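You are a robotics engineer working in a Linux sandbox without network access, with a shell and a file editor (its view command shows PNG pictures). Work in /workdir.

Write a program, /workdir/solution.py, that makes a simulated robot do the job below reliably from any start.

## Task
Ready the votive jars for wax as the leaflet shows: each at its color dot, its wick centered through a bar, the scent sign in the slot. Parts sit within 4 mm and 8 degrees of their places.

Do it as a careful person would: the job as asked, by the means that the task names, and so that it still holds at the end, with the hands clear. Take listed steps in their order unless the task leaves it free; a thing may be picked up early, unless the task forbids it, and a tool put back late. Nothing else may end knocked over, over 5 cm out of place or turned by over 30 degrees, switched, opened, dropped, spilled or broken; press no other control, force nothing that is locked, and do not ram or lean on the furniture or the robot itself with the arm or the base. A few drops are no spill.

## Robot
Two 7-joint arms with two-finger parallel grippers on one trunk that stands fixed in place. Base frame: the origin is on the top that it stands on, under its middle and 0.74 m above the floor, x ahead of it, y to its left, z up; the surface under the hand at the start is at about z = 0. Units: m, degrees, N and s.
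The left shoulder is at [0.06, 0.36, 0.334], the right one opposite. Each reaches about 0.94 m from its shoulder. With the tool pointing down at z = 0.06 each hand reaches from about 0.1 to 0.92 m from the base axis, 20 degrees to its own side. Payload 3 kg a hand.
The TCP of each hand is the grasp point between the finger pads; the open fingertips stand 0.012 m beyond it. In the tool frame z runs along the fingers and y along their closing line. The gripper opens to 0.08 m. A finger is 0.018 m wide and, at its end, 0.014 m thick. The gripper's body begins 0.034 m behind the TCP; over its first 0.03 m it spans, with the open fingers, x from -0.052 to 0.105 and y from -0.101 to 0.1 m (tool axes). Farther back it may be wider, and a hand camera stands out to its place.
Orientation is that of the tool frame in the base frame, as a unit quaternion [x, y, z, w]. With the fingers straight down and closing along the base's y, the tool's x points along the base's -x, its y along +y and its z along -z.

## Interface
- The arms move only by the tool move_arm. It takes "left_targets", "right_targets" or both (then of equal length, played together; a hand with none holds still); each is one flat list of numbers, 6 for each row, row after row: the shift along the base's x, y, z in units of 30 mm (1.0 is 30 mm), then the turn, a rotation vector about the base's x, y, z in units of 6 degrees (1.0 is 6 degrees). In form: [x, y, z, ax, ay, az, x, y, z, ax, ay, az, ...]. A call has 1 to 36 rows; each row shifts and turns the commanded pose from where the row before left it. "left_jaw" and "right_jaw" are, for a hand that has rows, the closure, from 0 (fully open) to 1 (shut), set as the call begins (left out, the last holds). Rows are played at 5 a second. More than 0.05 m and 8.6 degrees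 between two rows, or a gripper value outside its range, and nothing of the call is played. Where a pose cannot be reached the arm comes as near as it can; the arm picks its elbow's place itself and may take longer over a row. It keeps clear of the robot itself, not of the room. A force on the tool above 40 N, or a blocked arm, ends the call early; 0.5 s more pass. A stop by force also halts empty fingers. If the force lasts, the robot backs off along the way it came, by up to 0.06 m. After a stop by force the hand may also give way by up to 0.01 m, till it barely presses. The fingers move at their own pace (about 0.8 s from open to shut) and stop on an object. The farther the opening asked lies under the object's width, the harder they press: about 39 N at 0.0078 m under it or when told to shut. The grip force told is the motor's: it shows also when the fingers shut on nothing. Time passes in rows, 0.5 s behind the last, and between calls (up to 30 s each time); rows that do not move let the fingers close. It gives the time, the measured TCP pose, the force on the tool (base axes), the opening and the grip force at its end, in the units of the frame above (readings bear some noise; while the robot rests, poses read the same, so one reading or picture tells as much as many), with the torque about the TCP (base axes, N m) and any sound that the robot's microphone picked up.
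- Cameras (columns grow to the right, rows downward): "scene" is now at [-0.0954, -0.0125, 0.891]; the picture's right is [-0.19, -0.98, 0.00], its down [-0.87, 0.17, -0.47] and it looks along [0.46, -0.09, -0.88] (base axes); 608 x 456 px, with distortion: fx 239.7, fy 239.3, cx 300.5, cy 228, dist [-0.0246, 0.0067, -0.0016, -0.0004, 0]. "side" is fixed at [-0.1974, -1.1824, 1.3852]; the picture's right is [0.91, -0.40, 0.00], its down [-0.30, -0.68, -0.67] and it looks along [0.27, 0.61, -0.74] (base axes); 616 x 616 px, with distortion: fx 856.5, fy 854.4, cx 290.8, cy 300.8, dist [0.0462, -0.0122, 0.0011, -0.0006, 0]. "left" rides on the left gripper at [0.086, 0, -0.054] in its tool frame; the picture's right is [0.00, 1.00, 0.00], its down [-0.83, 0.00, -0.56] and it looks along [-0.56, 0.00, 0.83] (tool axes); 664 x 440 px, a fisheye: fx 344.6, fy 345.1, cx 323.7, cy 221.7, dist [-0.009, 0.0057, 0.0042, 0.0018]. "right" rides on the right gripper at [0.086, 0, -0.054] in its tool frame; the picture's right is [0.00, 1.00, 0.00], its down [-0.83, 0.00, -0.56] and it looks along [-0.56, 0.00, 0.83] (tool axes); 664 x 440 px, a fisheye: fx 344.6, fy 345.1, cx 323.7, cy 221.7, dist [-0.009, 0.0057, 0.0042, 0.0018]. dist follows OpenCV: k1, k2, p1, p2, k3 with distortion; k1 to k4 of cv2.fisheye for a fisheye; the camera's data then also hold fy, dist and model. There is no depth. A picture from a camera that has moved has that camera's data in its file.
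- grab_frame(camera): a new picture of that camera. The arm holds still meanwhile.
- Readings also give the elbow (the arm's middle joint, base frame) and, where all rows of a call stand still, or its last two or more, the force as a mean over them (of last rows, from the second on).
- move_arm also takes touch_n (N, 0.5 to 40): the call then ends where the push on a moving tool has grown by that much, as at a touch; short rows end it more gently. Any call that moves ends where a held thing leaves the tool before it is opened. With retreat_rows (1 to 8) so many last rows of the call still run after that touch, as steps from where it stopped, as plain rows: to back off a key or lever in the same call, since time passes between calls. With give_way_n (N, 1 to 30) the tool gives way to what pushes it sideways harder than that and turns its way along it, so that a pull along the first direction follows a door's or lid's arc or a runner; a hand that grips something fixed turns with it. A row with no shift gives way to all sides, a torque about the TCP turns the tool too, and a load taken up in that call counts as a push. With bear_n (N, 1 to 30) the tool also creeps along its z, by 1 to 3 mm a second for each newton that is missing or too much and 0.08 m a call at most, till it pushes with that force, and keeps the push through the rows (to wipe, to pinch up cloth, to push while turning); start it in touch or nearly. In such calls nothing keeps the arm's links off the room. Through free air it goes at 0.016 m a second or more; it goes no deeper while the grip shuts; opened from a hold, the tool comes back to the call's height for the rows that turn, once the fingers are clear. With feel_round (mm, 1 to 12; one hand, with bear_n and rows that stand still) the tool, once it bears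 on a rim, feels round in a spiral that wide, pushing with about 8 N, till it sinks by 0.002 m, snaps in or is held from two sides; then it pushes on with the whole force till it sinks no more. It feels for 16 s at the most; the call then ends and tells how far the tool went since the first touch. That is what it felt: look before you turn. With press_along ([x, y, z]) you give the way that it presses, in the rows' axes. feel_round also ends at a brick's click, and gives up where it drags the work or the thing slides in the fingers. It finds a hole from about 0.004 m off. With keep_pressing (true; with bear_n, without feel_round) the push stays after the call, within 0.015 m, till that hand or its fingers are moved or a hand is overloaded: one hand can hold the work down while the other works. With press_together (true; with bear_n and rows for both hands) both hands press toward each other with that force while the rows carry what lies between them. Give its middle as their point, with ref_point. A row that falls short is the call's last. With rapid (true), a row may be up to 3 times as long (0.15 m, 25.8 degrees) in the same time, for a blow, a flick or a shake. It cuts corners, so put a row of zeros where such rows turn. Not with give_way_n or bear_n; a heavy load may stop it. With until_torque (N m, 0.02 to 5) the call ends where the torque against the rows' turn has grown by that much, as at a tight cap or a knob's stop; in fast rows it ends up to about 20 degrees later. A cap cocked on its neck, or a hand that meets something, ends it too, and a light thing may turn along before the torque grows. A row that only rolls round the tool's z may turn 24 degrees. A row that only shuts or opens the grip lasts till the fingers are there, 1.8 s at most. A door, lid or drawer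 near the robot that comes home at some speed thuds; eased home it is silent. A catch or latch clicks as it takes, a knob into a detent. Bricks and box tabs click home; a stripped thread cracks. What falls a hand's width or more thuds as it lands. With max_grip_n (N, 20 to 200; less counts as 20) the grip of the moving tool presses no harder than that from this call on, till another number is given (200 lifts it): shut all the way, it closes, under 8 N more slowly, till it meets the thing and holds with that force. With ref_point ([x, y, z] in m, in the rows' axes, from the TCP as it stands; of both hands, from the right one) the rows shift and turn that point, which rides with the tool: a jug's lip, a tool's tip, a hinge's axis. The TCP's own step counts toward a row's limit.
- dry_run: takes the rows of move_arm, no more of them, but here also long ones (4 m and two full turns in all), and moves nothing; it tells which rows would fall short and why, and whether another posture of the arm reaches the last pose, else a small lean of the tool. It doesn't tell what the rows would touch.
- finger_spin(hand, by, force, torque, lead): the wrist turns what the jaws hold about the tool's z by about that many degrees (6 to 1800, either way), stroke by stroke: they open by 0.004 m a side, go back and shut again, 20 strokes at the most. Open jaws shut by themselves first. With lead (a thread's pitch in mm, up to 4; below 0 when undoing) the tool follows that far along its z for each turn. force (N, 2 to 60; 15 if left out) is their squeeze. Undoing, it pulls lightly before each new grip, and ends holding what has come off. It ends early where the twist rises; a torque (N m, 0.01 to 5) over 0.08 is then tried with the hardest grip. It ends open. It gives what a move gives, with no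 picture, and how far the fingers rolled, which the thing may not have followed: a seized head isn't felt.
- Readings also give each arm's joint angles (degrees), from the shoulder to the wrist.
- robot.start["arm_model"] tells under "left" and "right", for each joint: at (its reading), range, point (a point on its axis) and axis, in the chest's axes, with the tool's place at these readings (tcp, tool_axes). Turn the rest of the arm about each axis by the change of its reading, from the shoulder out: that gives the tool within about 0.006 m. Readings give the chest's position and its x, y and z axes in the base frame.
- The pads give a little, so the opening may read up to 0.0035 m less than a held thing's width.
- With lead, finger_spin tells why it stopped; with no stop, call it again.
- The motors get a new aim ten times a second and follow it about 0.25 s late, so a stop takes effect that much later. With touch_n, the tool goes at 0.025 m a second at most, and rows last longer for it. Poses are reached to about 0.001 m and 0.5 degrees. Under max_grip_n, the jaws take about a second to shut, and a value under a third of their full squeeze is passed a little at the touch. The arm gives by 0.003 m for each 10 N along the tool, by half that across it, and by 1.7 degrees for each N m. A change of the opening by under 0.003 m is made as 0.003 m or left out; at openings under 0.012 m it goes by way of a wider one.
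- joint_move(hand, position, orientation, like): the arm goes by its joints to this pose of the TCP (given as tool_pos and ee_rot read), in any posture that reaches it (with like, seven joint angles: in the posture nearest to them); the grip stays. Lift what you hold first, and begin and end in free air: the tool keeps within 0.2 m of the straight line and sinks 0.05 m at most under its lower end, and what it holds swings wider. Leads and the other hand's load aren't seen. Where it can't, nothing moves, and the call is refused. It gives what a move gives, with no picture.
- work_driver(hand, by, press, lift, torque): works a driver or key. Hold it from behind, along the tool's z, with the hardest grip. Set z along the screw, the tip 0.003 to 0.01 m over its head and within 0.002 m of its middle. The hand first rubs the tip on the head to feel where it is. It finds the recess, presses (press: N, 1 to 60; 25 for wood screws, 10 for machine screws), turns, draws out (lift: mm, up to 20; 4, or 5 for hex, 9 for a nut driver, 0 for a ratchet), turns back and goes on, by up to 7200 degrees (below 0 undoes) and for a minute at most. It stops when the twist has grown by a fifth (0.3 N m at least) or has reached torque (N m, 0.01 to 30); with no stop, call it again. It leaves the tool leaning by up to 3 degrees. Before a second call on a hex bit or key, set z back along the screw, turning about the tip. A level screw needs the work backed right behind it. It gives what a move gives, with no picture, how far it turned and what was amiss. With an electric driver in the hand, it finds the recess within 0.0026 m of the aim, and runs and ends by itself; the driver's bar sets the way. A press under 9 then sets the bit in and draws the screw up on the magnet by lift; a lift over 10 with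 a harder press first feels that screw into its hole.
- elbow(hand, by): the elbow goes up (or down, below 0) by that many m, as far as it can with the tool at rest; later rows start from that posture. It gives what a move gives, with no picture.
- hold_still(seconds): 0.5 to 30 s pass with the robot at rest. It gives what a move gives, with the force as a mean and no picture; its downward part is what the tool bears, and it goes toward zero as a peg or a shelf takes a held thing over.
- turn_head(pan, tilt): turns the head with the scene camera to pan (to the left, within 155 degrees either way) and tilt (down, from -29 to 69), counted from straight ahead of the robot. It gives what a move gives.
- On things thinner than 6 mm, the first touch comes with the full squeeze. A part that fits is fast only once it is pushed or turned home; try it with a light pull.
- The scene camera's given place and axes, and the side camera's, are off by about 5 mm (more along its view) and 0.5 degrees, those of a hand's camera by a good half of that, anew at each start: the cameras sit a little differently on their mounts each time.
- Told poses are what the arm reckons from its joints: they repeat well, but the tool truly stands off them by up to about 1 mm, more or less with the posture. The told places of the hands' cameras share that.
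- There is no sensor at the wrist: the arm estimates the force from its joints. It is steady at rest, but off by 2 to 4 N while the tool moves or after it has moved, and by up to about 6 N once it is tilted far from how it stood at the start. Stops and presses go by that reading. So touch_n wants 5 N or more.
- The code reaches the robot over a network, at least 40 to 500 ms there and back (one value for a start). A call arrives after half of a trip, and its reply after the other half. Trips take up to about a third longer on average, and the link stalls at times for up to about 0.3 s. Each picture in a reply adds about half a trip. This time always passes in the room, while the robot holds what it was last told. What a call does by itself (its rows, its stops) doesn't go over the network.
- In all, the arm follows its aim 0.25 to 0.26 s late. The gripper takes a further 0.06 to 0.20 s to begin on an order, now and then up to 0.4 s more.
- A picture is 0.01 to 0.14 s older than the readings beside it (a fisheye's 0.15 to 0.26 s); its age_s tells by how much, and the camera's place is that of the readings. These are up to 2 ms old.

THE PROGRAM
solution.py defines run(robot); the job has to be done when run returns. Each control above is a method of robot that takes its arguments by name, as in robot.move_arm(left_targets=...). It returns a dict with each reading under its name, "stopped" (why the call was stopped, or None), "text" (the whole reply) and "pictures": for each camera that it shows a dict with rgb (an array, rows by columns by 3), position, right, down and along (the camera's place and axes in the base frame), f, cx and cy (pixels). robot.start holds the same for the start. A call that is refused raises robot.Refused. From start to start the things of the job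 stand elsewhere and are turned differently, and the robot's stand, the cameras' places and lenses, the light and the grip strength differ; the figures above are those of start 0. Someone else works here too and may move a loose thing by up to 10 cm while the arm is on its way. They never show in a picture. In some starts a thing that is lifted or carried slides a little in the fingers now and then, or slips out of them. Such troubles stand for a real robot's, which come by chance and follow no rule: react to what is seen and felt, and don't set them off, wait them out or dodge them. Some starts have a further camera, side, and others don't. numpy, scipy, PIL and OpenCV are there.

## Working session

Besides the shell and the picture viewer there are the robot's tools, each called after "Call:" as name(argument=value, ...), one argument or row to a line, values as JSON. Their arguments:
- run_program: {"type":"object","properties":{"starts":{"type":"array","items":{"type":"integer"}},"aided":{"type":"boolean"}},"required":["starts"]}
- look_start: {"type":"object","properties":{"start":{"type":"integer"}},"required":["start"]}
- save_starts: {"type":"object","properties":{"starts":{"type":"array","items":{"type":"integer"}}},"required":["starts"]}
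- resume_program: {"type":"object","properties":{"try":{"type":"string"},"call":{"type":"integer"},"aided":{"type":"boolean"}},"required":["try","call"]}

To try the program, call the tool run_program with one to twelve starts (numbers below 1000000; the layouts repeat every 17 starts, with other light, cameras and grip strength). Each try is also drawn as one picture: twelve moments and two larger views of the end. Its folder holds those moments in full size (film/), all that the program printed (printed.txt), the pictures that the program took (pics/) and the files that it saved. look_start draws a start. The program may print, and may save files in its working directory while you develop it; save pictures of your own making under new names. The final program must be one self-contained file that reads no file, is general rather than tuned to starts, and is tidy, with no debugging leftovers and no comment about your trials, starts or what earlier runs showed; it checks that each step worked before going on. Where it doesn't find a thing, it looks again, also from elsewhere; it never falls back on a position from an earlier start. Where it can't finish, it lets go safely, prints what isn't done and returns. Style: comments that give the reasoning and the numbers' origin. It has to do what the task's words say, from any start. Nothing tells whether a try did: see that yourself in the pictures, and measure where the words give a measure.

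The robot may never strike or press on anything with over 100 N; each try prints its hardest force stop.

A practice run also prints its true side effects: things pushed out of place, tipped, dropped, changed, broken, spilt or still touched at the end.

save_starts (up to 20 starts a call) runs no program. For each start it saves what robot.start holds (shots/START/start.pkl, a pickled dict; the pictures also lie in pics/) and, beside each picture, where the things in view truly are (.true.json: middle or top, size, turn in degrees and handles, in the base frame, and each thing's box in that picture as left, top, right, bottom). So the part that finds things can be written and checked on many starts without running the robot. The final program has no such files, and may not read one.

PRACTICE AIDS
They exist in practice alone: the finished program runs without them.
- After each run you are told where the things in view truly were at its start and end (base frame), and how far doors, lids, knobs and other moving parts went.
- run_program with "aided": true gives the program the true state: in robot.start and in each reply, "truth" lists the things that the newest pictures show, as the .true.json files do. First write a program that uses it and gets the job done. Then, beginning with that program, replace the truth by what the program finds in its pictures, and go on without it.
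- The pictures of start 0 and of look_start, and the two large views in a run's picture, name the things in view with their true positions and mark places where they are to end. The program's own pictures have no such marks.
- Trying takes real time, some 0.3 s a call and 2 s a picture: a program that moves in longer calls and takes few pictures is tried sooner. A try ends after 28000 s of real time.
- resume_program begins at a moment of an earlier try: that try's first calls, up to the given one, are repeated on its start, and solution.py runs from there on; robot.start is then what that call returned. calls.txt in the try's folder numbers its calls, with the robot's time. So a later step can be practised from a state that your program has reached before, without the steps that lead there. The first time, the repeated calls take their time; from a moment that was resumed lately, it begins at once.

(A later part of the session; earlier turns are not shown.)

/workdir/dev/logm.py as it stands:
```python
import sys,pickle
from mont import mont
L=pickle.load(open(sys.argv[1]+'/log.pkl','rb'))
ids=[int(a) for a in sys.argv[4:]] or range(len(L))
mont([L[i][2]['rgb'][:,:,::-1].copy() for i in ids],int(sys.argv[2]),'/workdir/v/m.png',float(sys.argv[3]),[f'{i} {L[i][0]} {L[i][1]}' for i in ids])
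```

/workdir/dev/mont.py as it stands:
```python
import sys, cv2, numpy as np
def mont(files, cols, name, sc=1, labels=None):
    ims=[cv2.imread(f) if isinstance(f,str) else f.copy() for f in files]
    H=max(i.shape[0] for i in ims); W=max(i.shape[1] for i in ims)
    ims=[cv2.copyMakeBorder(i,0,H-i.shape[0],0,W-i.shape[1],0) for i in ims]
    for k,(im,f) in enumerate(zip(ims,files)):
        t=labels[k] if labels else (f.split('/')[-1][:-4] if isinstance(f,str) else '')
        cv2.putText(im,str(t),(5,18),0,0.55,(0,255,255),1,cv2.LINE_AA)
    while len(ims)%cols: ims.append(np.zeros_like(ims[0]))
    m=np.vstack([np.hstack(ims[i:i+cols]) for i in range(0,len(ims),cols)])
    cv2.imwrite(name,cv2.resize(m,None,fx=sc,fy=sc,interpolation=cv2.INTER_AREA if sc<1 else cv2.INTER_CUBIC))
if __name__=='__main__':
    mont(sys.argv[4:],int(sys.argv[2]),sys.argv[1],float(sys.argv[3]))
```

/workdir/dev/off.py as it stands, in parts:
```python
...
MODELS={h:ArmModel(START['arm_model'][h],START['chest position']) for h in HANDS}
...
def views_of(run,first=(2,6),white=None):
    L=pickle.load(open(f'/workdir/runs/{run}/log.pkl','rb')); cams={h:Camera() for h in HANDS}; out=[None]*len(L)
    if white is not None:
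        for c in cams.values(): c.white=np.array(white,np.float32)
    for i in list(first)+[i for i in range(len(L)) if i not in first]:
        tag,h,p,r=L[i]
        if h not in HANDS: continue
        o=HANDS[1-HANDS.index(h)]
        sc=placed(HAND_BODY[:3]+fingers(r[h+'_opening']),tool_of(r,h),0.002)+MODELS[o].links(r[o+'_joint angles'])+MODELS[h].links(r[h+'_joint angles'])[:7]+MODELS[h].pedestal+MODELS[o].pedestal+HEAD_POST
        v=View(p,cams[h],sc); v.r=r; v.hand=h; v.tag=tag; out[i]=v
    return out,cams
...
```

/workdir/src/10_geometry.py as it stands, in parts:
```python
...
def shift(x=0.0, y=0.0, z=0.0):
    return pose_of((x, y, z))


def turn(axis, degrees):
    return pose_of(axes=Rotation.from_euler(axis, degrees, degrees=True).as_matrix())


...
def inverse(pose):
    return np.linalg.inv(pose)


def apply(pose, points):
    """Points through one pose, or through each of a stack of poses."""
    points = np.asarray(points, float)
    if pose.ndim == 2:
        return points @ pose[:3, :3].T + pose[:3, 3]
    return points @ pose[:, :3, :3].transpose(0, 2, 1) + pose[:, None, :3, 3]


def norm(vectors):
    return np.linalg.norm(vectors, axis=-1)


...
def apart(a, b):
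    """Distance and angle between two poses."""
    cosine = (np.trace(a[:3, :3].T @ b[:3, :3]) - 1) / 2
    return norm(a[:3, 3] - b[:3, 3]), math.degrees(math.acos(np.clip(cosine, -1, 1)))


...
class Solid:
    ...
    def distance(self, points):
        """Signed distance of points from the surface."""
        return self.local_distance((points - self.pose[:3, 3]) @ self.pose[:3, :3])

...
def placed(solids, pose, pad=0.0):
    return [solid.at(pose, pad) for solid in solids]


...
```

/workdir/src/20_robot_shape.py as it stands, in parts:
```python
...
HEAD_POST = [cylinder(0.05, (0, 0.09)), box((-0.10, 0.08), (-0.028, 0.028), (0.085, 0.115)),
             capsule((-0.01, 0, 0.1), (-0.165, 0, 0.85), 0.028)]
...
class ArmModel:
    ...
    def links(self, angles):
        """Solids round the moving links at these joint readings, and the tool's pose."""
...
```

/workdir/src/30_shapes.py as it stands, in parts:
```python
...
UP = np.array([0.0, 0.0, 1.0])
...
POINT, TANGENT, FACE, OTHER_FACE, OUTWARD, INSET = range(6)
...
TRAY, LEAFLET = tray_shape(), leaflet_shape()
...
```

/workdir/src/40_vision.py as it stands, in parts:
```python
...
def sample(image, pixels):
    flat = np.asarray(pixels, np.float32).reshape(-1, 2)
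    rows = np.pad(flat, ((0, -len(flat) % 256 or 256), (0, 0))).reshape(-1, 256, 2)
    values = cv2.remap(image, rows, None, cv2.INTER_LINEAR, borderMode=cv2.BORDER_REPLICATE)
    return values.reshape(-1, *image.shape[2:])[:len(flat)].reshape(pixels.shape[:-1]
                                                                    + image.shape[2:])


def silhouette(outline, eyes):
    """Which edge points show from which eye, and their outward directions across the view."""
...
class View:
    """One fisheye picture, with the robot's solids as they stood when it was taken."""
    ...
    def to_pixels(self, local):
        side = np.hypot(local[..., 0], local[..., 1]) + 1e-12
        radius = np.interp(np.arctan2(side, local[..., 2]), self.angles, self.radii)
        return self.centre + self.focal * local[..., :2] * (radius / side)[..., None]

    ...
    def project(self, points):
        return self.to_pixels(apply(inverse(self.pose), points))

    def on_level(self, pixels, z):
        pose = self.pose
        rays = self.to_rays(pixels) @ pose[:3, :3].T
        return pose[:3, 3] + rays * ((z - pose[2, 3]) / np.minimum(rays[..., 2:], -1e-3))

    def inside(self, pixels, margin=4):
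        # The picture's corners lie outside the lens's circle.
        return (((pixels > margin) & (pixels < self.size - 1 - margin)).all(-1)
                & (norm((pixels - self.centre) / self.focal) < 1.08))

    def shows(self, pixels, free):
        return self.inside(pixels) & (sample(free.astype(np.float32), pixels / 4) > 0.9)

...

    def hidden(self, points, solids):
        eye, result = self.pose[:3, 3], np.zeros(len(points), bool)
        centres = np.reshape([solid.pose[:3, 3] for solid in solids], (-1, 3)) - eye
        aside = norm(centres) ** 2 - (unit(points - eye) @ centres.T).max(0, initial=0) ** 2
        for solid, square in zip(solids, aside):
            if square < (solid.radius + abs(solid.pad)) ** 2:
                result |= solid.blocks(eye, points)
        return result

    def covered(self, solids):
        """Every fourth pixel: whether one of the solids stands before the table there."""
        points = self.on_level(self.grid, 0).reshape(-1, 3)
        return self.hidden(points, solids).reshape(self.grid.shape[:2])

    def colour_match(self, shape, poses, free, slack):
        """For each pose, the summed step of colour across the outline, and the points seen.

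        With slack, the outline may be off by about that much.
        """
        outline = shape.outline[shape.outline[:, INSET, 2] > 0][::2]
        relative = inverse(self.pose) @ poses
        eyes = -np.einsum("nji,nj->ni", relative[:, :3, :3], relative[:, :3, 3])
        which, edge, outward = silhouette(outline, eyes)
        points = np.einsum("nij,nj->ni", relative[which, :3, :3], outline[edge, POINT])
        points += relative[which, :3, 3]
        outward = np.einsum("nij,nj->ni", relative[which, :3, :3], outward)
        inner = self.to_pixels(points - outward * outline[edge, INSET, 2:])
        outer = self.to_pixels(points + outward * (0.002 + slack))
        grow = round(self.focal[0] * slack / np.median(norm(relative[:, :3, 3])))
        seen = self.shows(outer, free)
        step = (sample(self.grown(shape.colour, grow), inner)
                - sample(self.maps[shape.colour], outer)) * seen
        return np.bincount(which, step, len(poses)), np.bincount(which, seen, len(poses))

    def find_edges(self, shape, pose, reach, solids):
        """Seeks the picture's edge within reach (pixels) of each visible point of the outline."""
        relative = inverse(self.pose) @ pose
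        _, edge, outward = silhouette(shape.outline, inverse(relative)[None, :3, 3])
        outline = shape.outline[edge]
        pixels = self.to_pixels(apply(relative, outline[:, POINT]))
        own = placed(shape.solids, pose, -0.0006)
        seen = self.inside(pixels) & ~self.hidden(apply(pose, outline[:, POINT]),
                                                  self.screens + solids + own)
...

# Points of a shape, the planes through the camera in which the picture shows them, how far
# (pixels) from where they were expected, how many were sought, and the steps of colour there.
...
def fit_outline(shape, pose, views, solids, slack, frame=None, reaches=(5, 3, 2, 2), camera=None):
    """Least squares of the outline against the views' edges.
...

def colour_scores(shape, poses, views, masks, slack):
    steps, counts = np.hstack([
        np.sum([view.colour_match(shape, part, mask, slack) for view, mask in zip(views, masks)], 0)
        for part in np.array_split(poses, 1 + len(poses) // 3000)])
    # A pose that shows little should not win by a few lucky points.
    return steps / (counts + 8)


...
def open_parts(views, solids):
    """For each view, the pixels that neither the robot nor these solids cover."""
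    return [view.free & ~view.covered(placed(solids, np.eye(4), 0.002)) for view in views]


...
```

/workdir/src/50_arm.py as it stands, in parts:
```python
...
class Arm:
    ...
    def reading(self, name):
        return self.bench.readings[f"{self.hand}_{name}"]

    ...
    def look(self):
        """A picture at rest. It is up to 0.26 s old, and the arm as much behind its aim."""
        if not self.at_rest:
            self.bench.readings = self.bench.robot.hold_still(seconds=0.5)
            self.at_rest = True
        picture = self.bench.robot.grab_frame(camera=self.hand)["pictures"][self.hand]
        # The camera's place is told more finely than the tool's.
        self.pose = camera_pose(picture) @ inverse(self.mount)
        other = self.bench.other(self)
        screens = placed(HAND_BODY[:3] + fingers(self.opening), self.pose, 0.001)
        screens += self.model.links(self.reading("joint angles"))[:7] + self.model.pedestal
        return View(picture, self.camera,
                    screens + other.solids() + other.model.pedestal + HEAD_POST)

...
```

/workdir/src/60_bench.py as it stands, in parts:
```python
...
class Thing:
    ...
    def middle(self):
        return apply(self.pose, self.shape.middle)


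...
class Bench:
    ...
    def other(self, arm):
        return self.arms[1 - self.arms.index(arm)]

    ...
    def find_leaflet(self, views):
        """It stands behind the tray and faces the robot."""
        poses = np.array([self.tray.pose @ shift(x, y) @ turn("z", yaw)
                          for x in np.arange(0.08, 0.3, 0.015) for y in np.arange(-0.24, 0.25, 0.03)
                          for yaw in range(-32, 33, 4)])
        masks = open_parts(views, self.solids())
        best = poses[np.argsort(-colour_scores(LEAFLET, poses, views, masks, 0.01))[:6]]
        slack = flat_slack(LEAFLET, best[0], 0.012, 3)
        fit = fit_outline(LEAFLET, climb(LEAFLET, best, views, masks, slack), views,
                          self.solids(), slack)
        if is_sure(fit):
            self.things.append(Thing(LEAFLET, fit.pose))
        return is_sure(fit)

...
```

```bash
cd /workdir; python3 - <<'E'
p='src/40_vision.py'; s=open(p).read()
a=s.index("    def shows(self, pixels, free):"); b=s.index("    def hidden(self, points, solids):")
s=s[:a]+s[b:]
a=s.index("    def colour_match(self, shape, poses, free, slack):"); b=s.index("    def find_edges(")
s=s[:a]+s[b:]
a=s.index("# Points of a shape, the planes through")
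s=s[:a]+'''class Patches:
    """Where a view shows a colour, apart from what the robot and the known solids cover."""

    def __init__(self, view, colour, solids):
        self.view, self.likeness = view, view.maps[colour]
        self.free = (view.free & ~view.covered(placed(solids, np.eye(4), 0.002))).astype(np.float32)
        # The blurred rim of a known thing must not pass for a thin one.
        clear = cv2.resize(self.free, None, fx=4, fy=4)[1:, 1:] > 0.99
        self.unclaimed = self.likeness * np.pad(clear, ((0, 1), (0, 1)))[:view.size[1], :view.size[0]]
        self._grown = {}

    def shows(self, pixels):
        return self.view.inside(pixels) & (sample(self.free, pixels / 4) > 0.9)

    def grown(self, radius):
        if radius not in self._grown:
            disc = cv2.getStructuringElement(cv2.MORPH_ELLIPSE, (2 * radius + 1,) * 2)
            self._grown[radius] = cv2.dilate(self.unclaimed, disc)
        return self._grown[radius]

    def match(self, shape, poses, slack):
        """For each pose, the summed step of colour across the outline, and the points seen.

        With slack, the outline may be off by about that much.
        """
        outline, view = shape.outline[shape.outline[:, INSET, 2] > 0][::2], self.view
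        relative = inverse(view.pose) @ poses
        eyes = -np.einsum("nji,nj->ni", relative[:, :3, :3], relative[:, :3, 3])
        which, edge, outward = silhouette(outline, eyes)
        points = np.einsum("nij,nj->ni", relative[which, :3, :3], outline[edge, POINT])
        points += relative[which, :3, 3]
        outward = np.einsum("nij,nj->ni", relative[which, :3, :3], outward)
        inner = view.to_pixels(points - outward * outline[edge, INSET, 2:])
        outer = view.to_pixels(points + outward * (0.002 + slack))
        grow = round(view.focal[0] * slack / np.median(norm(relative[:, :3, 3])))
        seen = self.shows(outer)
        step = (sample(self.grown(grow), inner) - sample(self.likeness, outer)) * seen
        return np.bincount(which, step, len(poses)), np.bincount(which, seen, len(poses))


'''+s[a:]
a=s.index("def colour_scores(")
s=s[:a]+'''def colour_scores(shape, poses, patches, slack):
    steps, counts = np.hstack([np.sum([each.match(shape, part, slack) for each in patches], 0)
                               for part in np.array_split(poses, 1 + len(poses) // 3000)])
    # A pose that shows little should not win by a few lucky points.
    return steps / (counts + 4 + 4 * len(patches))


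def climb(shape, poses, patches, slack, frame=None, crowd=150):
    """The best match in colour near the given poses, by ever closer random trials."""
    random = np.random.default_rng(0)
    for scale in (1, 0.6, 0.35, 0.2, 0.1):
        trials = poses[random.integers(len(poses), size=crowd)]
        steps = random.normal(size=(crowd, 6)) * slack * scale
        nudges = np.tile(np.eye(4), (crowd, 1, 1))
        nudges[:, :3, :3] = Rotation.from_rotvec(steps[:, 3:], degrees=True).as_matrix()
        nudges[:, :3, 3] = steps[:, :3]
        about = shift(*apply(poses[0], shape.middle)) if frame is None else frame
        trials = np.concatenate([poses, about @ nudges @ inverse(about) @ trials])
        scores = colour_scores(shape, trials, patches, min(0.006, max(slack[:3]) * scale / 2))
        poses = trials[np.argsort(-scores)[:6]]
    return poses[0]


def evidence(fit):
    """Grows with the length of outline explained; an outline laid at random gets about 0."""
    return fit.points * (fit.sharp + fit.colour / 2 - 0.5)


def is_sure(fit):
    return fit.points >= 15 and fit.sharp > 0.5 and fit.colour > 0.2


def follow(shape, pose, views, solids, slack, frame=None):
    """Fits a shape that is expected near a pose."""
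    slack = np.array(slack, float)
    patches = [Patches(view, shape.colour, solids) for view in views]
    return max((fit_outline(shape, start, views, solids, slack, frame, (8, 5, 3, 2))
                for start in (pose, climb(shape, pose[None], patches, slack, frame))), key=evidence)


def flat_slack(shape, pose, shift_by, turn_by):
    """The slack of a thing that lies on a level top, whose height the arm tells to 1 mm."""
    stands = shape.is_round and abs(pose[2, 2]) > 0.9
    return np.array([shift_by, shift_by, 0.0007, 0.1, 0.1, 0.01 if stands else turn_by])


def candidates_at_rest(shape, rest, patches, level, area):
    """Poses of a shape in one of its rests, wherever the views show the colour of its spot."""
    spot, places = rest.spot + level * UP, []
    for each in patches:
        view = each.view
        width = 1 + round(view.focal[0] * shape.spot_size / (view.pose[2, 3] - spot[2]))
        small = cv2.morphologyEx(each.unclaimed, cv2.MORPH_TOPHAT, np.ones((width, width)))
        places.append(view.on_level(np.argwhere(small > 0.5)[:, ::-1], spot[2]))
    places, cell = np.vstack(places), max(0.005, shape.spot_size / 10)
    places = np.unique((places[area(places), :2] / cell).round(), axis=0) * cell
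    places, votes = np.c_[places, np.full(len(places), spot[2])], 0
    # Most of the views that show a place have to show the colour there.
    for each in patches:
        pixels = each.view.project(places)
        votes += each.shows(pixels) * (sample(each.grown(4), pixels) - 0.5)
    spun = np.array([turn("z", yaw) @ shift(-spot[0], -spot[1], level) @ rest.pose
                     for yaw in range(0, rest.period or 1, 15)])
    poses = np.repeat(spun[None], (votes > 0).sum(), 0)
    poses[:, :, :2, 3] += places[votes > 0, None, :2]
    return poses.reshape(-1, 4, 4)


def search(shape, views, solids, level=0.0, area=within_table, tries=3):
    """Fits of a shape at rest on a level top, apart from the known solids, best first."""
    spots = [Patches(view, shape.spot_colour, solids) for view in views]
    groups = [candidates_at_rest(shape, rest, spots, level, area) for rest in shape.rests]
    poses, found = np.concatenate(groups), []
    if not len(poses):
        return []
    patches = spots if shape.spot_colour == shape.colour else [
        Patches(view, shape.colour, solids) for view in views]
    rests = np.repeat(np.arange(len(groups)), [len(group) for group in groups])
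    middles = apply(poses, shape.middle[None])[:, 0]
    scores = colour_scores(shape, poses, patches, max(0.004, shape.spot_size / 20))
    for _ in range(tries):
        if scores.max() < 0.2:
            break
        place, trials = middles[scores.argmax()], []
        # Each way of lying there is tried, and each also turned end for end.
        for index, rest in enumerate(shape.rests):
            near = np.where((norm(middles - place) < 0.05) & (rests == index), scores, -1)
            best = [poses[i] for i in np.argsort(-near)[:12] if near[i] > 0.7 * scores.max()]
            for pose in best[:1] + [pose for pose in best if apart(pose, best[0])[1] > 60][:1]:
                slack = flat_slack(shape, pose, max(0.004, shape.spot_size / 15), 8)
                pose = climb(shape, pose[None], patches, slack, crowd=60)
                fit = fit_outline(shape, pose, views, solids, slack)
                trials.append((evidence(fit) * (0.85 if rest.steps else 1), fit))
        merit, fit = max(trials, key=lambda trial: trial[0])
        scores[norm(middles - place) < 0.02] = -1
        if is_sure(fit):
            found.append((merit, fit))
            solids = solids + placed(shape.solids, fit.pose)
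            for solid in solids[-len(shape.solids):]:
                scores[solid.distance(middles) < 0.012] = -1
    return [fit for _, fit in sorted(found, key=lambda entry: -entry[0])]
'''
open(p,'w').write(s)
p='src/60_bench.py'; s=open(p).read()
s=s.replace('''        masks = open_parts(views, self.solids())
        best = poses[np.argsort(-colour_scores(LEAFLET, poses, views, masks, 0.01))[:6]]''','''        patches = [Patches(view, LEAFLET.colour, self.solids()) for view in views]
        best = poses[np.argsort(-colour_scores(LEAFLET, poses, patches, 0.01))[:6]]''')
s=s.replace("climb(LEAFLET, best, views, masks, slack)","climb(LEAFLET, best, patches, slack)")
open(p,'w').write(s)
p='src/50_arm.py'; s=open(p).read()
s=s.replace('''        screens += self.model.links(self.reading("joint angles"))[:7] + self.model.pedestal
        return View(picture, self.camera,
                    screens + other.solids() + other.model.pedestal + HEAD_POST)''','''        screens += self.model.links(self.reading("joint angles"))[:7] + other.solids()
        screens += placed(self.model.pedestal + other.model.pedestal + HEAD_POST, np.eye(4), 0.006)
        return View(picture, self.camera, screens)''')
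open(p,'w').write(s)
p='dev/off.py'; s=open(p).read()
s=s.replace("+MODELS[h].pedestal+MODELS[o].pedestal+HEAD_POST","+placed(MODELS[h].pedestal+MODELS[o].pedestal+HEAD_POST,np.eye(4),0.006)")
open(p,'w').write(s)
E
cd dev; python3 s2.py 009_start0 009_start14 008_start1 008_start10 008_start5 008_start7 008_start9 008_start11 008_start12 008_start13| cut -c1-130
```

```text
009_start0 leaflet err[ 1.5 -0.4  4.9] y0.0 t0/0; wax box err[  5.  -30.4  -0.1] y-0.3 t0/0; oil tin (no truth)
   over err[-0.1 -0.3  0.9] t0/0 [ 0.319 -0.404] s0.96 c0.52 n213 e153 1.0/0.6 0.9/0.5 1.0/0.4 1.0/0.6
   over err[ 0.2 -0.8  0.4] t0/0 [ 0.215 -0.282] s0.99 c0.62 n160 e129 1.0/0.5 1.0/0.7 1.0/0.6
   over err[-1.6 -0.8  1. ] t95/96 [ 0.151 -0.387] s0.82 c0.51 n159 e91 0.8/0.4 0.8/0.6 0.8/0.5
   over err[-14.5 -35.3 -38.4] t95/0 [ 0.218 -0.275] s0.63 c0.28 n115 e31 0.9/0.5 0.2/0.0 0.9/0.5
   time 3.6
   all err[-0.  -0.7  0.8] t0/0 [ 0.215 -0.282] s0.94 c0.59 n479 e354 1.0/0.6 1.0/0.7 0.9/0.6 0.9/0.5 0.9/0.5 1.0/0.6 0.9/0.8 0.9/
   all err[-0.2 -0.2  1.4] t0/0 [ 0.319 -0.404] s0.92 c0.48 n461 e304 1.0/0.6 1.0/0.5 1.0/0.4 0.8/0.4 0.9/0.3 0.9/0.6 0.9/0.6 0.9/
   all err[-1.2 -1.   1.1] t96/96 [ 0.151 -0.387] s0.84 c0.49 n422 e247 0.9/0.4 0.8/0.6 0.8/0.5 0.9/0.4 0.8/0.5 0.8/0.7 0.9/0.3 0.
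   time 13.4
009_start14 leaflet err[0.1 0.1 3.7] y0.0 t0/0; wax box err[-0.3 -0.3  1.4] y-0.2 t0/0; amber jar err[-1.3  1.1 -1. ] t0/0
   over err[-1.5 -0.  -1.4] t0/0 [ 0.124 -0.136] s0.97 c0.64 n212 e167 1.0/0.5 0.9/0.8 1.0/0.7 1.0/0.6
   over err[-1.1 -0.3 -0.4] t0/0 [ 0.321 -0.354] s0.85 c0.53 n213 e131 1.0/0.6 0.8/0.6 0.6/0.4 1.0/0.6
   over err[-0.7 -1.1 -1.3] t0/0 [ 0.216 -0.366] s0.96 c0.42 n162 e109 0.9/0.3 1.0/0.6 1.0/0.4
   over err[ 201.  -403.9  -37.4] t95/0 [ 0.503 -0.718] s0.52 c0.25 n104 e15 0.5/0.1 0.6/0.3
   time 3.8
   all err[-1.3  0.1 -0.8] t0/0 [ 0.125 -0.136] s0.94 c0.59 n469 e347 1.0/0.5 0.9/0.8 0.9/0.5 0.9/0.5 1.0/0.4 1.0/0.7 1.0/0.6 0.9/
   all err[-0.9 -0.2  0.4] t0/0 [ 0.321 -0.354] s0.85 c0.57 n398 e254 1.0/0.6 0.8/0.6 0.6/0.4 0.8/0.7 0.9/0.6 0.9/0.6 0.9/0.7 0.9/
   all err[-0.6 -1.2 -0.4] t0/0 [ 0.217 -0.366] s0.93 c0.43 n375 e244 1.0/0.3 1.0/0.6 0.9/0.6 0.9/0.4 1.0/0.4 0.9/0.5 0.9/0.4 0.9/
   all err[ -2.4 -36.8 -39.6] t95/0 [ 0.321 -0.346] s0.58 c0.36 n337 e90 0.8/0.6 0.4/0.1 0.4/0.1 0.6/0.4 0.8/0.5 0.8/0.5 0.5/0.5 0
   time 11.6
008_start1 leaflet err[0.4 2.6 2.9] y-0.2 t0/0; amber jar err[-1.4  1.2 -0.1] t0/0; green jar err[ 0.7 -0.   1.7] t0/0
   over err[-0.8  1.9 -0.3] t0/0 [ 0.38  -0.515] s0.91 c0.65 n129 e95 1.0/0.8 0.9/0.6 0.8/0.5
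   over err[ 0.2  0.6 -1.5] t0/0 [ 0.183 -0.389] s0.84 c0.40 n160 e86 1.0/0.6 0.8/0.3 0.7/0.3
   over err[-1.   1.7 -0.7] t0/0 [ 0.22  -0.456] s0.83 c0.36 n160 e82 0.9/0.5 0.9/0.3 0.7/0.3
   over err[-1.2  1.5 -0.8] t0/0 [ 0.38  -0.516] s0.93 c0.70 n46 e36 0.9/0.8 0.9/0.7 0.8/0.5
   over err[  3.5 -33.9 -39.9] t95/0 [ 0.38  -0.506] s0.64 c0.47 n111 e41 0.5/0.4 0.6/0.4 0.9/0.6
   time 1.1
   all err[ 0.5  0.8 -1.8] t0/0 [ 0.184 -0.388] s0.88 c0.38 n303 e174 1.0/0.3 0.9/0.6 0.8/0.3 0.9/0.4 0.9/0.4 0.8/0.3
   all err[-0.6  1.8 -0.4] t0/0 [ 0.38  -0.515] s0.92 c0.68 n225 e172 0.9/0.7 1.0/0.7 0.9/0.6 1.0/0.8 0.9/0.5
   all err[-0.9  1.7 -1.1] t0/0 [ 0.22  -0.456] s0.87 c0.39 n260 e146 0.9/0.4 0.9/0.4 0.9/0.4 0.9/0.5 0.7/0.3
   time 3.0
008_start10 leaflet err[-2.  -0.4  4.4] y0.0 t0/0; amber jar err[-0.4 -0.2  1. ] t0/0; green jar err[-0.8  0.7 -1. ] t0/0
   over err[-1.5  0.5 -1.1] t0/0 [0.129 0.011] s0.94 c0.66 n214 e165 0.9/0.8 0.9/0.7 1.0/0.6 0.9/0.5
   over err[-1.8  0.9 -1.3] t0/0 [ 0.228 -0.011] s0.87 c0.63 n214 e147 1.0/0.8 0.8/0.5 1.0/0.6 0.8/0.5
   over err[-1.7  1.1 -1. ] t0/0 [ 0.239 -0.152] s0.90 c0.67 n193 e142 1.0/0.8 0.9/0.6 1.0/0.5 0.8/0.7
   time 3.0
   all err[-1.4  1.2 -1.3] t0/0 [ 0.229 -0.011] s0.91 c0.67 n427 e320 1.0/0.8 1.0/0.8 0.9/0.6 0.8/0.8 1.0/0.7 1.0/0.6 0.7/0.5 1.0/
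   all err[-1.7  1.1 -1.1] t0/0 [ 0.239 -0.152] s0.87 c0.66 n408 e286 0.9/0.7 0.9/0.8 0.9/0.6 0.6/0.5 0.9/0.6 1.0/0.5 0.8/0.7 0.9/
   all err[-1.5  0.6 -1.3] t0/0 [0.128 0.011] s0.94 c0.65 n319 e245 0.9/0.7 0.9/0.8 0.9/0.7 0.9/0.5 1.0/0.7 0.9/0.5
   time 8.5
008_start5 leaflet err[-4.7  0.6  2.6] y0.4 t0/0; wax box err[ -268.9 -1247.2    -0.1] y-6.3 t0/0; amber jar err[-4.9  0.9 -2. ] t
   over err[-4.5 -0.1 -2.5] t0/0 [ 0.182 -0.185] s0.97 c0.72 n190 e159 1.0/0.8 0.9/0.7 1.0/0.5 1.0/0.7
   over err[-4.4 -0.4 -3.1] t0/0 [ 0.244 -0.253] s0.91 c0.62 n161 e116 0.9/0.8 0.9/0.6 0.9/0.4
   over err[-4.4 -0.2 -2.1] t0/0 [ 0.119 -0.241] s0.91 c0.57 n166 e115 0.9/0.8 0.9/0.5 0.9/0.4
   over err[-29.2 -26.6 -39.8] t95/0 [ 0.124 -0.235] s0.68 c0.47 n106 e44 0.2/0.2 0.9/0.6 1.0/0.6
   over err[-17.7 -35.3 -39.8] t96/0 [ 0.246 -0.246] s0.53 c0.30 n134 e24 0.3/0.1 0.7/0.4 0.7/0.4
   time 2.9
   all err[-4.4 -0.3 -2.5] t0/0 [ 0.182 -0.185] s0.91 c0.64 n403 e294 0.9/0.6 1.0/0.8 0.9/0.7 0.7/0.7 1.0/0.4 1.0/0.5 1.0/0.8 0.9/
   all err[-4.  -0.6 -2.4] t0/0 [ 0.244 -0.254] s0.85 c0.55 n357 e223 0.9/0.6 1.0/0.8 0.9/0.6 0.5/0.6 1.0/0.4 0.8/0.4 0.8/0.5
   all err[-4.4 -0.2 -2.2] t0/0 [ 0.119 -0.241] s0.89 c0.48 n309 e196 0.9/0.5 0.9/0.8 0.9/0.5 0.9/0.2 0.9/0.4 0.8/0.5
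   time 7.1
008_start7 leaflet err[-1.3  0.3  2.2] y-0.2 t0/0; amber jar err[-2.2  1.9 -0.1] t0/0; green jar err[-1.2  1.7 -0.8] t0/0
   over err[-1.6 -2.1 -3.1] t0/0 [ 0.141 -0.188] s0.79 c0.57 n192 e109 1.0/0.8 1.0/0.7 0.8/0.5 0.4/0.2
   over err[-1.5 -2.8 -2.6] t0/0 [ 0.254 -0.141] s0.78 c0.53 n195 e106 0.9/0.8 1.0/0.6 0.8/0.4 0.4/0.2
   over err[-1.1 -2.3  0.5] t0/0 [ 0.308 -0.258] s0.80 c0.51 n160 e89 0.9/0.7 0.9/0.5 0.5/0.3
   over err[ -5.1 -37.4 -39.7] t95/0 [ 0.308 -0.249] s0.54 c0.28 n127 e23 0.4/0.1 0.7/0.4 0.6/0.3
   time 3.2
   all err[-0.8 -2.6 -3. ] t0/0 [ 0.308 -0.259] s0.88 c0.57 n357 e239 1.0/0.6 1.0/0.8 1.0/0.6 0.9/0.7 0.9/0.4 0.6/0.3 0.9/0.6
   all err[-1.6 -2.3 -3.4] t0/0 [ 0.254 -0.14 ] s0.76 c0.55 n409 e219 1.0/0.8 0.9/0.8 1.0/0.6 0.4/0.4 0.9/0.5 0.8/0.4 0.4/0.3 0.7/
   all err[-2.7 -0.8 -4.4] t0/0 [ 0.14  -0.187] s0.83 c0.58 n350 e217 0.9/0.7 0.9/0.8 0.4/0.3 1.0/0.4 1.0/0.6 0.7/0.5 1.0/0.7
   time 6.6
008_start9 leaflet err[1.5 0.1 4.9] y-0.2 t0/0; wax box err[ -664.3 -1279.6     0.3] y-39.3 t0/0; amber jar err[-0.5 -0.2  0.9] t0
   over err[ 0.6 -0.2  0.7] t0/0 [ 0.371 -0.226] s0.80 c0.67 n159 e101 1.0/0.8 1.0/0.8 0.4/0.5
   over err[ 0.2 -0.8 -0.4] t0/0 [ 0.302 -0.243] s0.80 c0.64 n159 e99 1.0/0.8 1.0/0.8 0.5/0.4
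   over err[ 0.7 -1.6 -0.7] t0/0 [ 0.232 -0.274] s0.85 c0.52 n160 e98 1.0/0.8 1.0/0.5 0.6/0.3
   over err[  8.8 -42.1 -40.6] t95/0 [ 0.371 -0.224] s0.51 c0.34 n118 e21 0.5/0.2 0.4/0.2 0.6/0.5
   over err[ -3.6 -37.3 -39.9] t95/0 [ 0.305 -0.235] s0.52 c0.34 n101 e19 0.3/0.1 0.5/0.3 0.8/0.6
   time 2.2
   all err[ 0.9 -0.5  0.4] t0/0 [ 0.371 -0.227] s0.82 c0.69 n372 e248 1.0/0.7 0.9/0.8 0.9/0.8 0.8/0.8 0.8/0.5 0.6/0.6 0.7/0.7
   all err[ 0.5 -0.9 -0.2] t0/0 [ 0.302 -0.243] s0.78 c0.63 n362 e216 0.9/0.7 0.9/0.8 1.0/0.8 0.9/0.8 0.7/0.4 0.5/0.4 0.5/0.6
   all err[ 0.8 -1.5 -0.8] t0/0 [ 0.232 -0.275] s0.84 c0.54 n350 e214 1.0/0.6 1.0/0.8 1.0/0.5 0.9/0.7 0.8/0.3 0.5/0.3 0.6/0.5
   all err[ -4.  -38.8 -41.9] t95/0 [ 0.304 -0.236] s0.56 c0.31 n232 e49 0.4/0.1 0.3/0.2 0.6/0.3 0.5/0.3 0.8/0.3 0.7/0.6 0.6/0.4
   all err[  7.9 -38.2 -41.3] t95/0 [ 0.371 -0.22 ] s0.50 c0.25 n295 e37 0.3/0.1 0.3/0.1 0.5/0.2 0.5/0.2 0.8/0.4 0.7/0.5 0.5/0.3
   time 6.2
008_start11 leaflet err[ 2.2 -0.8  5.3] y0.0 t0/0; wax box err[ -234.5 -1250.3    -0.4] y-7.5 t0/0; amber jar err[ 2.  -0.4  1.5] 
   over err[ 1.5 -0.2  0.4] t0/0 [ 0.242 -0.262] s0.92 c0.72 n159 e124 1.0/0.8 1.0/0.7 0.8/0.7
   over err[ 2.  -0.4  0.4] t0/0 [ 0.244 -0.341] s0.94 c0.57 n162 e119 0.9/0.7 1.0/0.5 0.9/0.5
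   over err[1.8 0.4 0.9] t0/0 [ 0.31  -0.407] s0.92 c0.47 n159 e104 1.0/0.5 1.0/0.5 0.8/0.4
   over err[ -0.3 -37.7 -39.1] t95/0 [ 0.311 -0.4  ] s0.70 c0.39 n115 e45 0.4/0.1 0.8/0.5 0.9/0.6
   over err[ 220.4 -370.4    0.4] t0/0 [ 0.528 -0.777] s0.55 c0.22 n53 e8 0.5/0.2
   time 1.8
   all err[ 1.5 -0.   1.1] t0/0 [ 0.241 -0.262] s0.89 c0.65 n355 e252 0.9/0.6 0.9/0.8 0.9/0.7 0.9/0.6 0.9/0.5 0.8/0.6 0.9/0.7
   all err[ 1.9 -0.4  0.5] t0/0 [ 0.244 -0.342] s0.91 c0.54 n317 e214 0.8/0.4 0.9/0.7 1.0/0.5 0.9/0.7 0.9/0.3 0.9/0.5
   all err[1.7 0.1 0.9] t0/0 [ 0.31  -0.407] s0.92 c0.52 n301 e206 0.9/0.4 1.0/0.5 1.0/0.5 0.9/0.8 0.9/0.5 0.8/0.4
   all err[ -1.2 -37.4 -38.9] t95/0 [ 0.243 -0.255] s0.52 c0.32 n279 e50 0.4/0.1 0.3/0.2 0.6/0.3 0.4/0.3 0.8/0.5 0.5/0.3 0.7/0.6
   time 4.8
008_start12 leaflet err[1.4 1.4 3.5] y-0.1 t0/0; amber jar err[1.8 0.7 0.4] t0/0; green jar err[ 2.4  1.  -0.7] t0/0
   over err[ 0.3 -0.3 -2.1] t0/0 [ 0.157 -0.056] s0.85 c0.60 n214 e139 1.0/0.8 1.0/0.7 0.7/0.5 0.7/0.5
   over err[ 0.1 -0.7 -1.2] t0/0 [0.142 0.056] s0.73 c0.62 n215 e118 0.7/0.7 1.0/0.7 0.7/0.6 0.5/0.5
   over err[ 1.  -0.8 -1.5] t0/0 [0.221 0.067] s0.69 c0.62 n213 e106 0.8/0.7 0.9/0.7 0.7/0.5 0.4/0.5
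   time 2.6
   all err[ 1.3 -1.  -1.3] t0/0 [0.221 0.067] s0.73 c0.63 n427 e232 0.9/0.7 0.7/0.7 0.9/0.7 0.7/0.8 0.8/0.5 0.8/0.6 0.4/0.5 0.6/0.
   all err[ 1.6 -0.  -2.3] t0/0 [ 0.159 -0.056] s0.80 c0.62 n380 e232 0.8/0.7 0.5/0.5 0.7/0.6 0.6/0.6 0.9/0.5 0.9/0.7 0.9/0.6 0.9/
   all err[ 0.2 -0.6 -1.2] t0/0 [0.142 0.056] s0.79 c0.60 n337 e199 1.0/0.7 0.7/0.7 1.0/0.7 0.8/0.6 0.8/0.4 0.7/0.6 0.5/0.5
   time 7.8
008_start13 leaflet err[0.8 1.1 2.4] y0.4 t0/0; amber jar err[-0.6  4.1 -0. ] t0/0; green jar err[3.1 2.7 1.2] t0/0
   over err[ 4.1 -1.1  1. ] t0/0 [ 0.124 -0.065] s0.67 c0.55 n215 e96 0.5/0.6 0.2/0.1 1.0/0.7 0.9/0.8
   over err[1.2 1.3 0.5] t0/0 [ 0.272 -0.355] s0.78 c0.45 n160 e81 1.0/0.7 1.0/0.6 0.4/0.1
   over err[ 4.3 -2.3 -0.7] t0/0 [ 0.245 -0.206] s0.58 c0.44 n179 e53 0.4/0.5 0.2/0.0 1.0/0.7 0.9/0.7
   time 2.6
   all err[1.4 1.3 0.7] t0/0 [ 0.272 -0.355] s0.79 c0.46 n312 e163 0.9/0.3 0.9/0.6 1.0/0.6 0.9/0.8 0.5/0.3 0.4/0.1
   all err[ 3.6 -1.4  1. ] t0/0 [ 0.124 -0.065] s0.69 c0.57 n322 e153 0.6/0.5 0.5/0.7 0.2/0.1 1.0/0.7 0.9/0.7 0.9/0.7
   all err[ 4.4 -2.2  0.1] t0/0 [ 0.245 -0.206] s0.59 c0.42 n384 e114 0.4/0.3 0.4/0.5 0.2/0.0 0.2/0.0 1.0/0.6 1.0/0.7 0.9/0.7 0.9/
   time 6.6
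```

```bash
cd /workdir; python3 - <<'E'
import pickle
for r in ('005_start3','006_start13'):
    L=pickle.load(open(f'runs/{r}/log.pkl','rb')); print(r,[(i,l[0]) for i,l in enumerate(L)])
E
python3 dev/logm.py runs/006_start13 5 0.55; cat dev/e5.py | head -50
```

```text
005_start3 [(0, 'bar'), (1, 'bar'), (2, 'bar'), (3, 'bar'), (4, 'bar'), (5, 'barunder'), (6, 'bar'), (7, 'barunder'), (8, 'barside'), (9, 'wick'), (10, 'wick'), (11, 'wick'), (12, 'wick'), (13, 'wickside'), (14, 'wick'), (15, 'wick'), (16, 'jar'), (17, 'jar'), (18, 'jar'), (19, 'jar'), (20, 'jar'), (21, 'jar'), (22, 'jarside'), (23, 'jarside')]
006_start13 [(0, 'bar'), (1, 'bar'), (2, 'bar'), (3, 'bar'), (4, 'bar'), (5, 'barunder'), (6, 'barunder'), (7, 'barunder'), (8, 'barside'), (9, 'touch'), (10, 'sign'), (11, 'sign'), (12, 'sign'), (13, 'sign'), (14, 'sign'), (15, 'sign'), (16, 'sign'), (17, 'sign'), (18, 'signside'), (19, 'signside')]
import pickle, time
class View:
    def __init__(s, picture, arm):
        s.picture=picture
class Spy:
    def __init__(s, robot): s.r=robot; s.start=robot.start; s.log=[]; s.last=robot.start
    def __getattr__(s, name):
        f=getattr(s.r,name)
        if name=='Refused': return f
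        def g(**kw):
            r=f(**kw)
            if name=='grab_frame': s.log.append(('survey',kw['camera'],r['pictures'][kw['camera']],dict({k:v for k,v in s.last.items() if k not in('pictures','text')},truth=r.get('truth'))))
            elif name=='dry_run':
                pass
            else: s.last=r
            return r
        return g
class Bench:
    def __init__(s, robot):
        s.robot=robot; s.readings=robot.start
        s.arms=[Arm(s,h) for h in HANDS]
        s.fixed=[box((-1,2),(-2,2),(-1,0.12)), box((0.45,2),(-2,2),(-1,0.22)), box((0.80,2),(-2,2),(-1,2)), box((0.6,2),(-2,2),(0.85,2)), box((-2,2),(0.64,2),(-1,2))]+placed(HEAD_POST,np.eye(4),0.01)
    def obstacles(s, arm):
        o=[a for a in s.arms if a is not arm][0]
        return s.fixed+placed(o.solids()+o.model.pedestal,np.eye(4),0.015)
def run(robot):
    spy=Spy(robot); b=Bench(spy)
    L,R=b.arms
    try:
        for a in b.arms:
            p=a.pose.copy(); p[2,3]=max(p[2,3],0.32); a.slide(p)
        order=sorted(b.arms,key=lambda a:abs(a.pose[1,3]),reverse=True)
        for a in order:
            t=time.process_time(); a.travel(a.parking_pose(),0.0)
        for a in (R,L):
            s=np.sign(a.model.shoulder[1])
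            a.look()
            for c,yaw,pitch in [((0.36,0.38*s,0.44),0,34),((0.34,0.0,0.44),0,34),((0.26,0.12*s,0.34),0,15)]:
                t=time.process_time()
                try:
                    a.travel(a.pose_for_camera(np.array(c),yaw,pitch)); a.look()
                except Trouble as e: print('  ',e)
            a.travel(a.parking_pose())
    finally:
        pickle.dump(spy.log,open('log.pkl','wb'))
```

View /workdir/v/m.png

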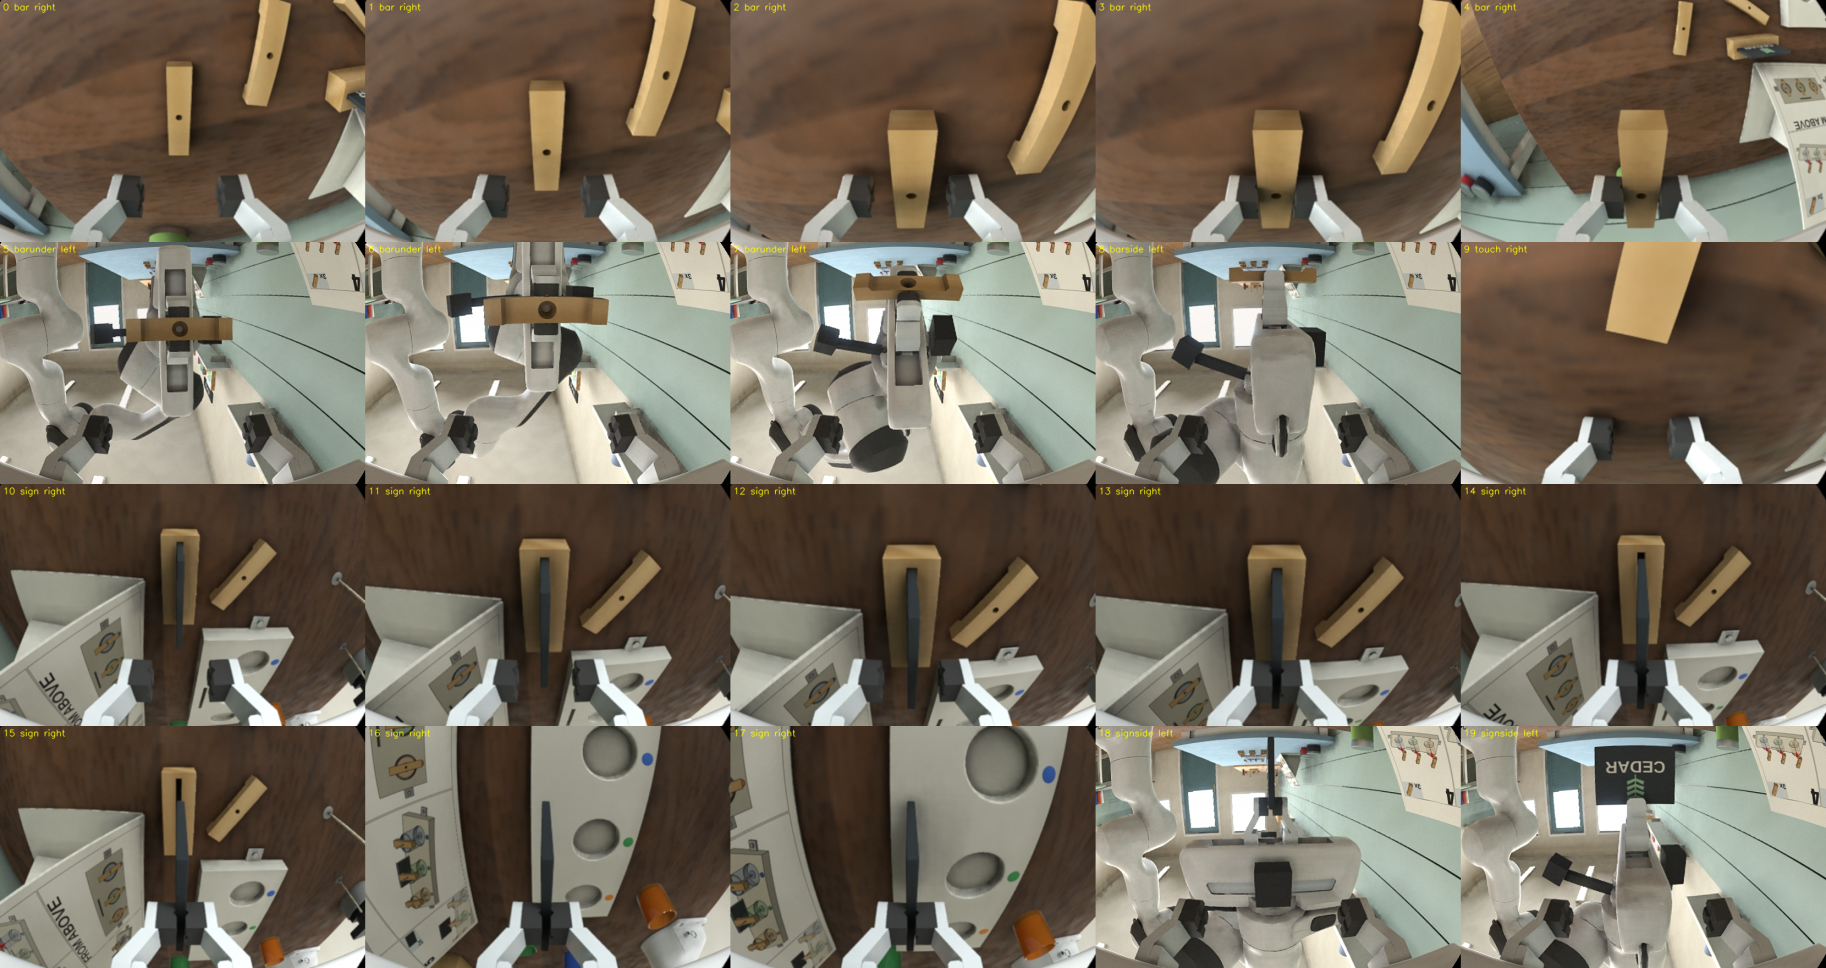

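```bash
cd /workdir; python3 dev/logm.py runs/005_start3 4 0.7 9 10 11 12 14 15 16 17 18 19 20 21
```

```text
(no output)
```

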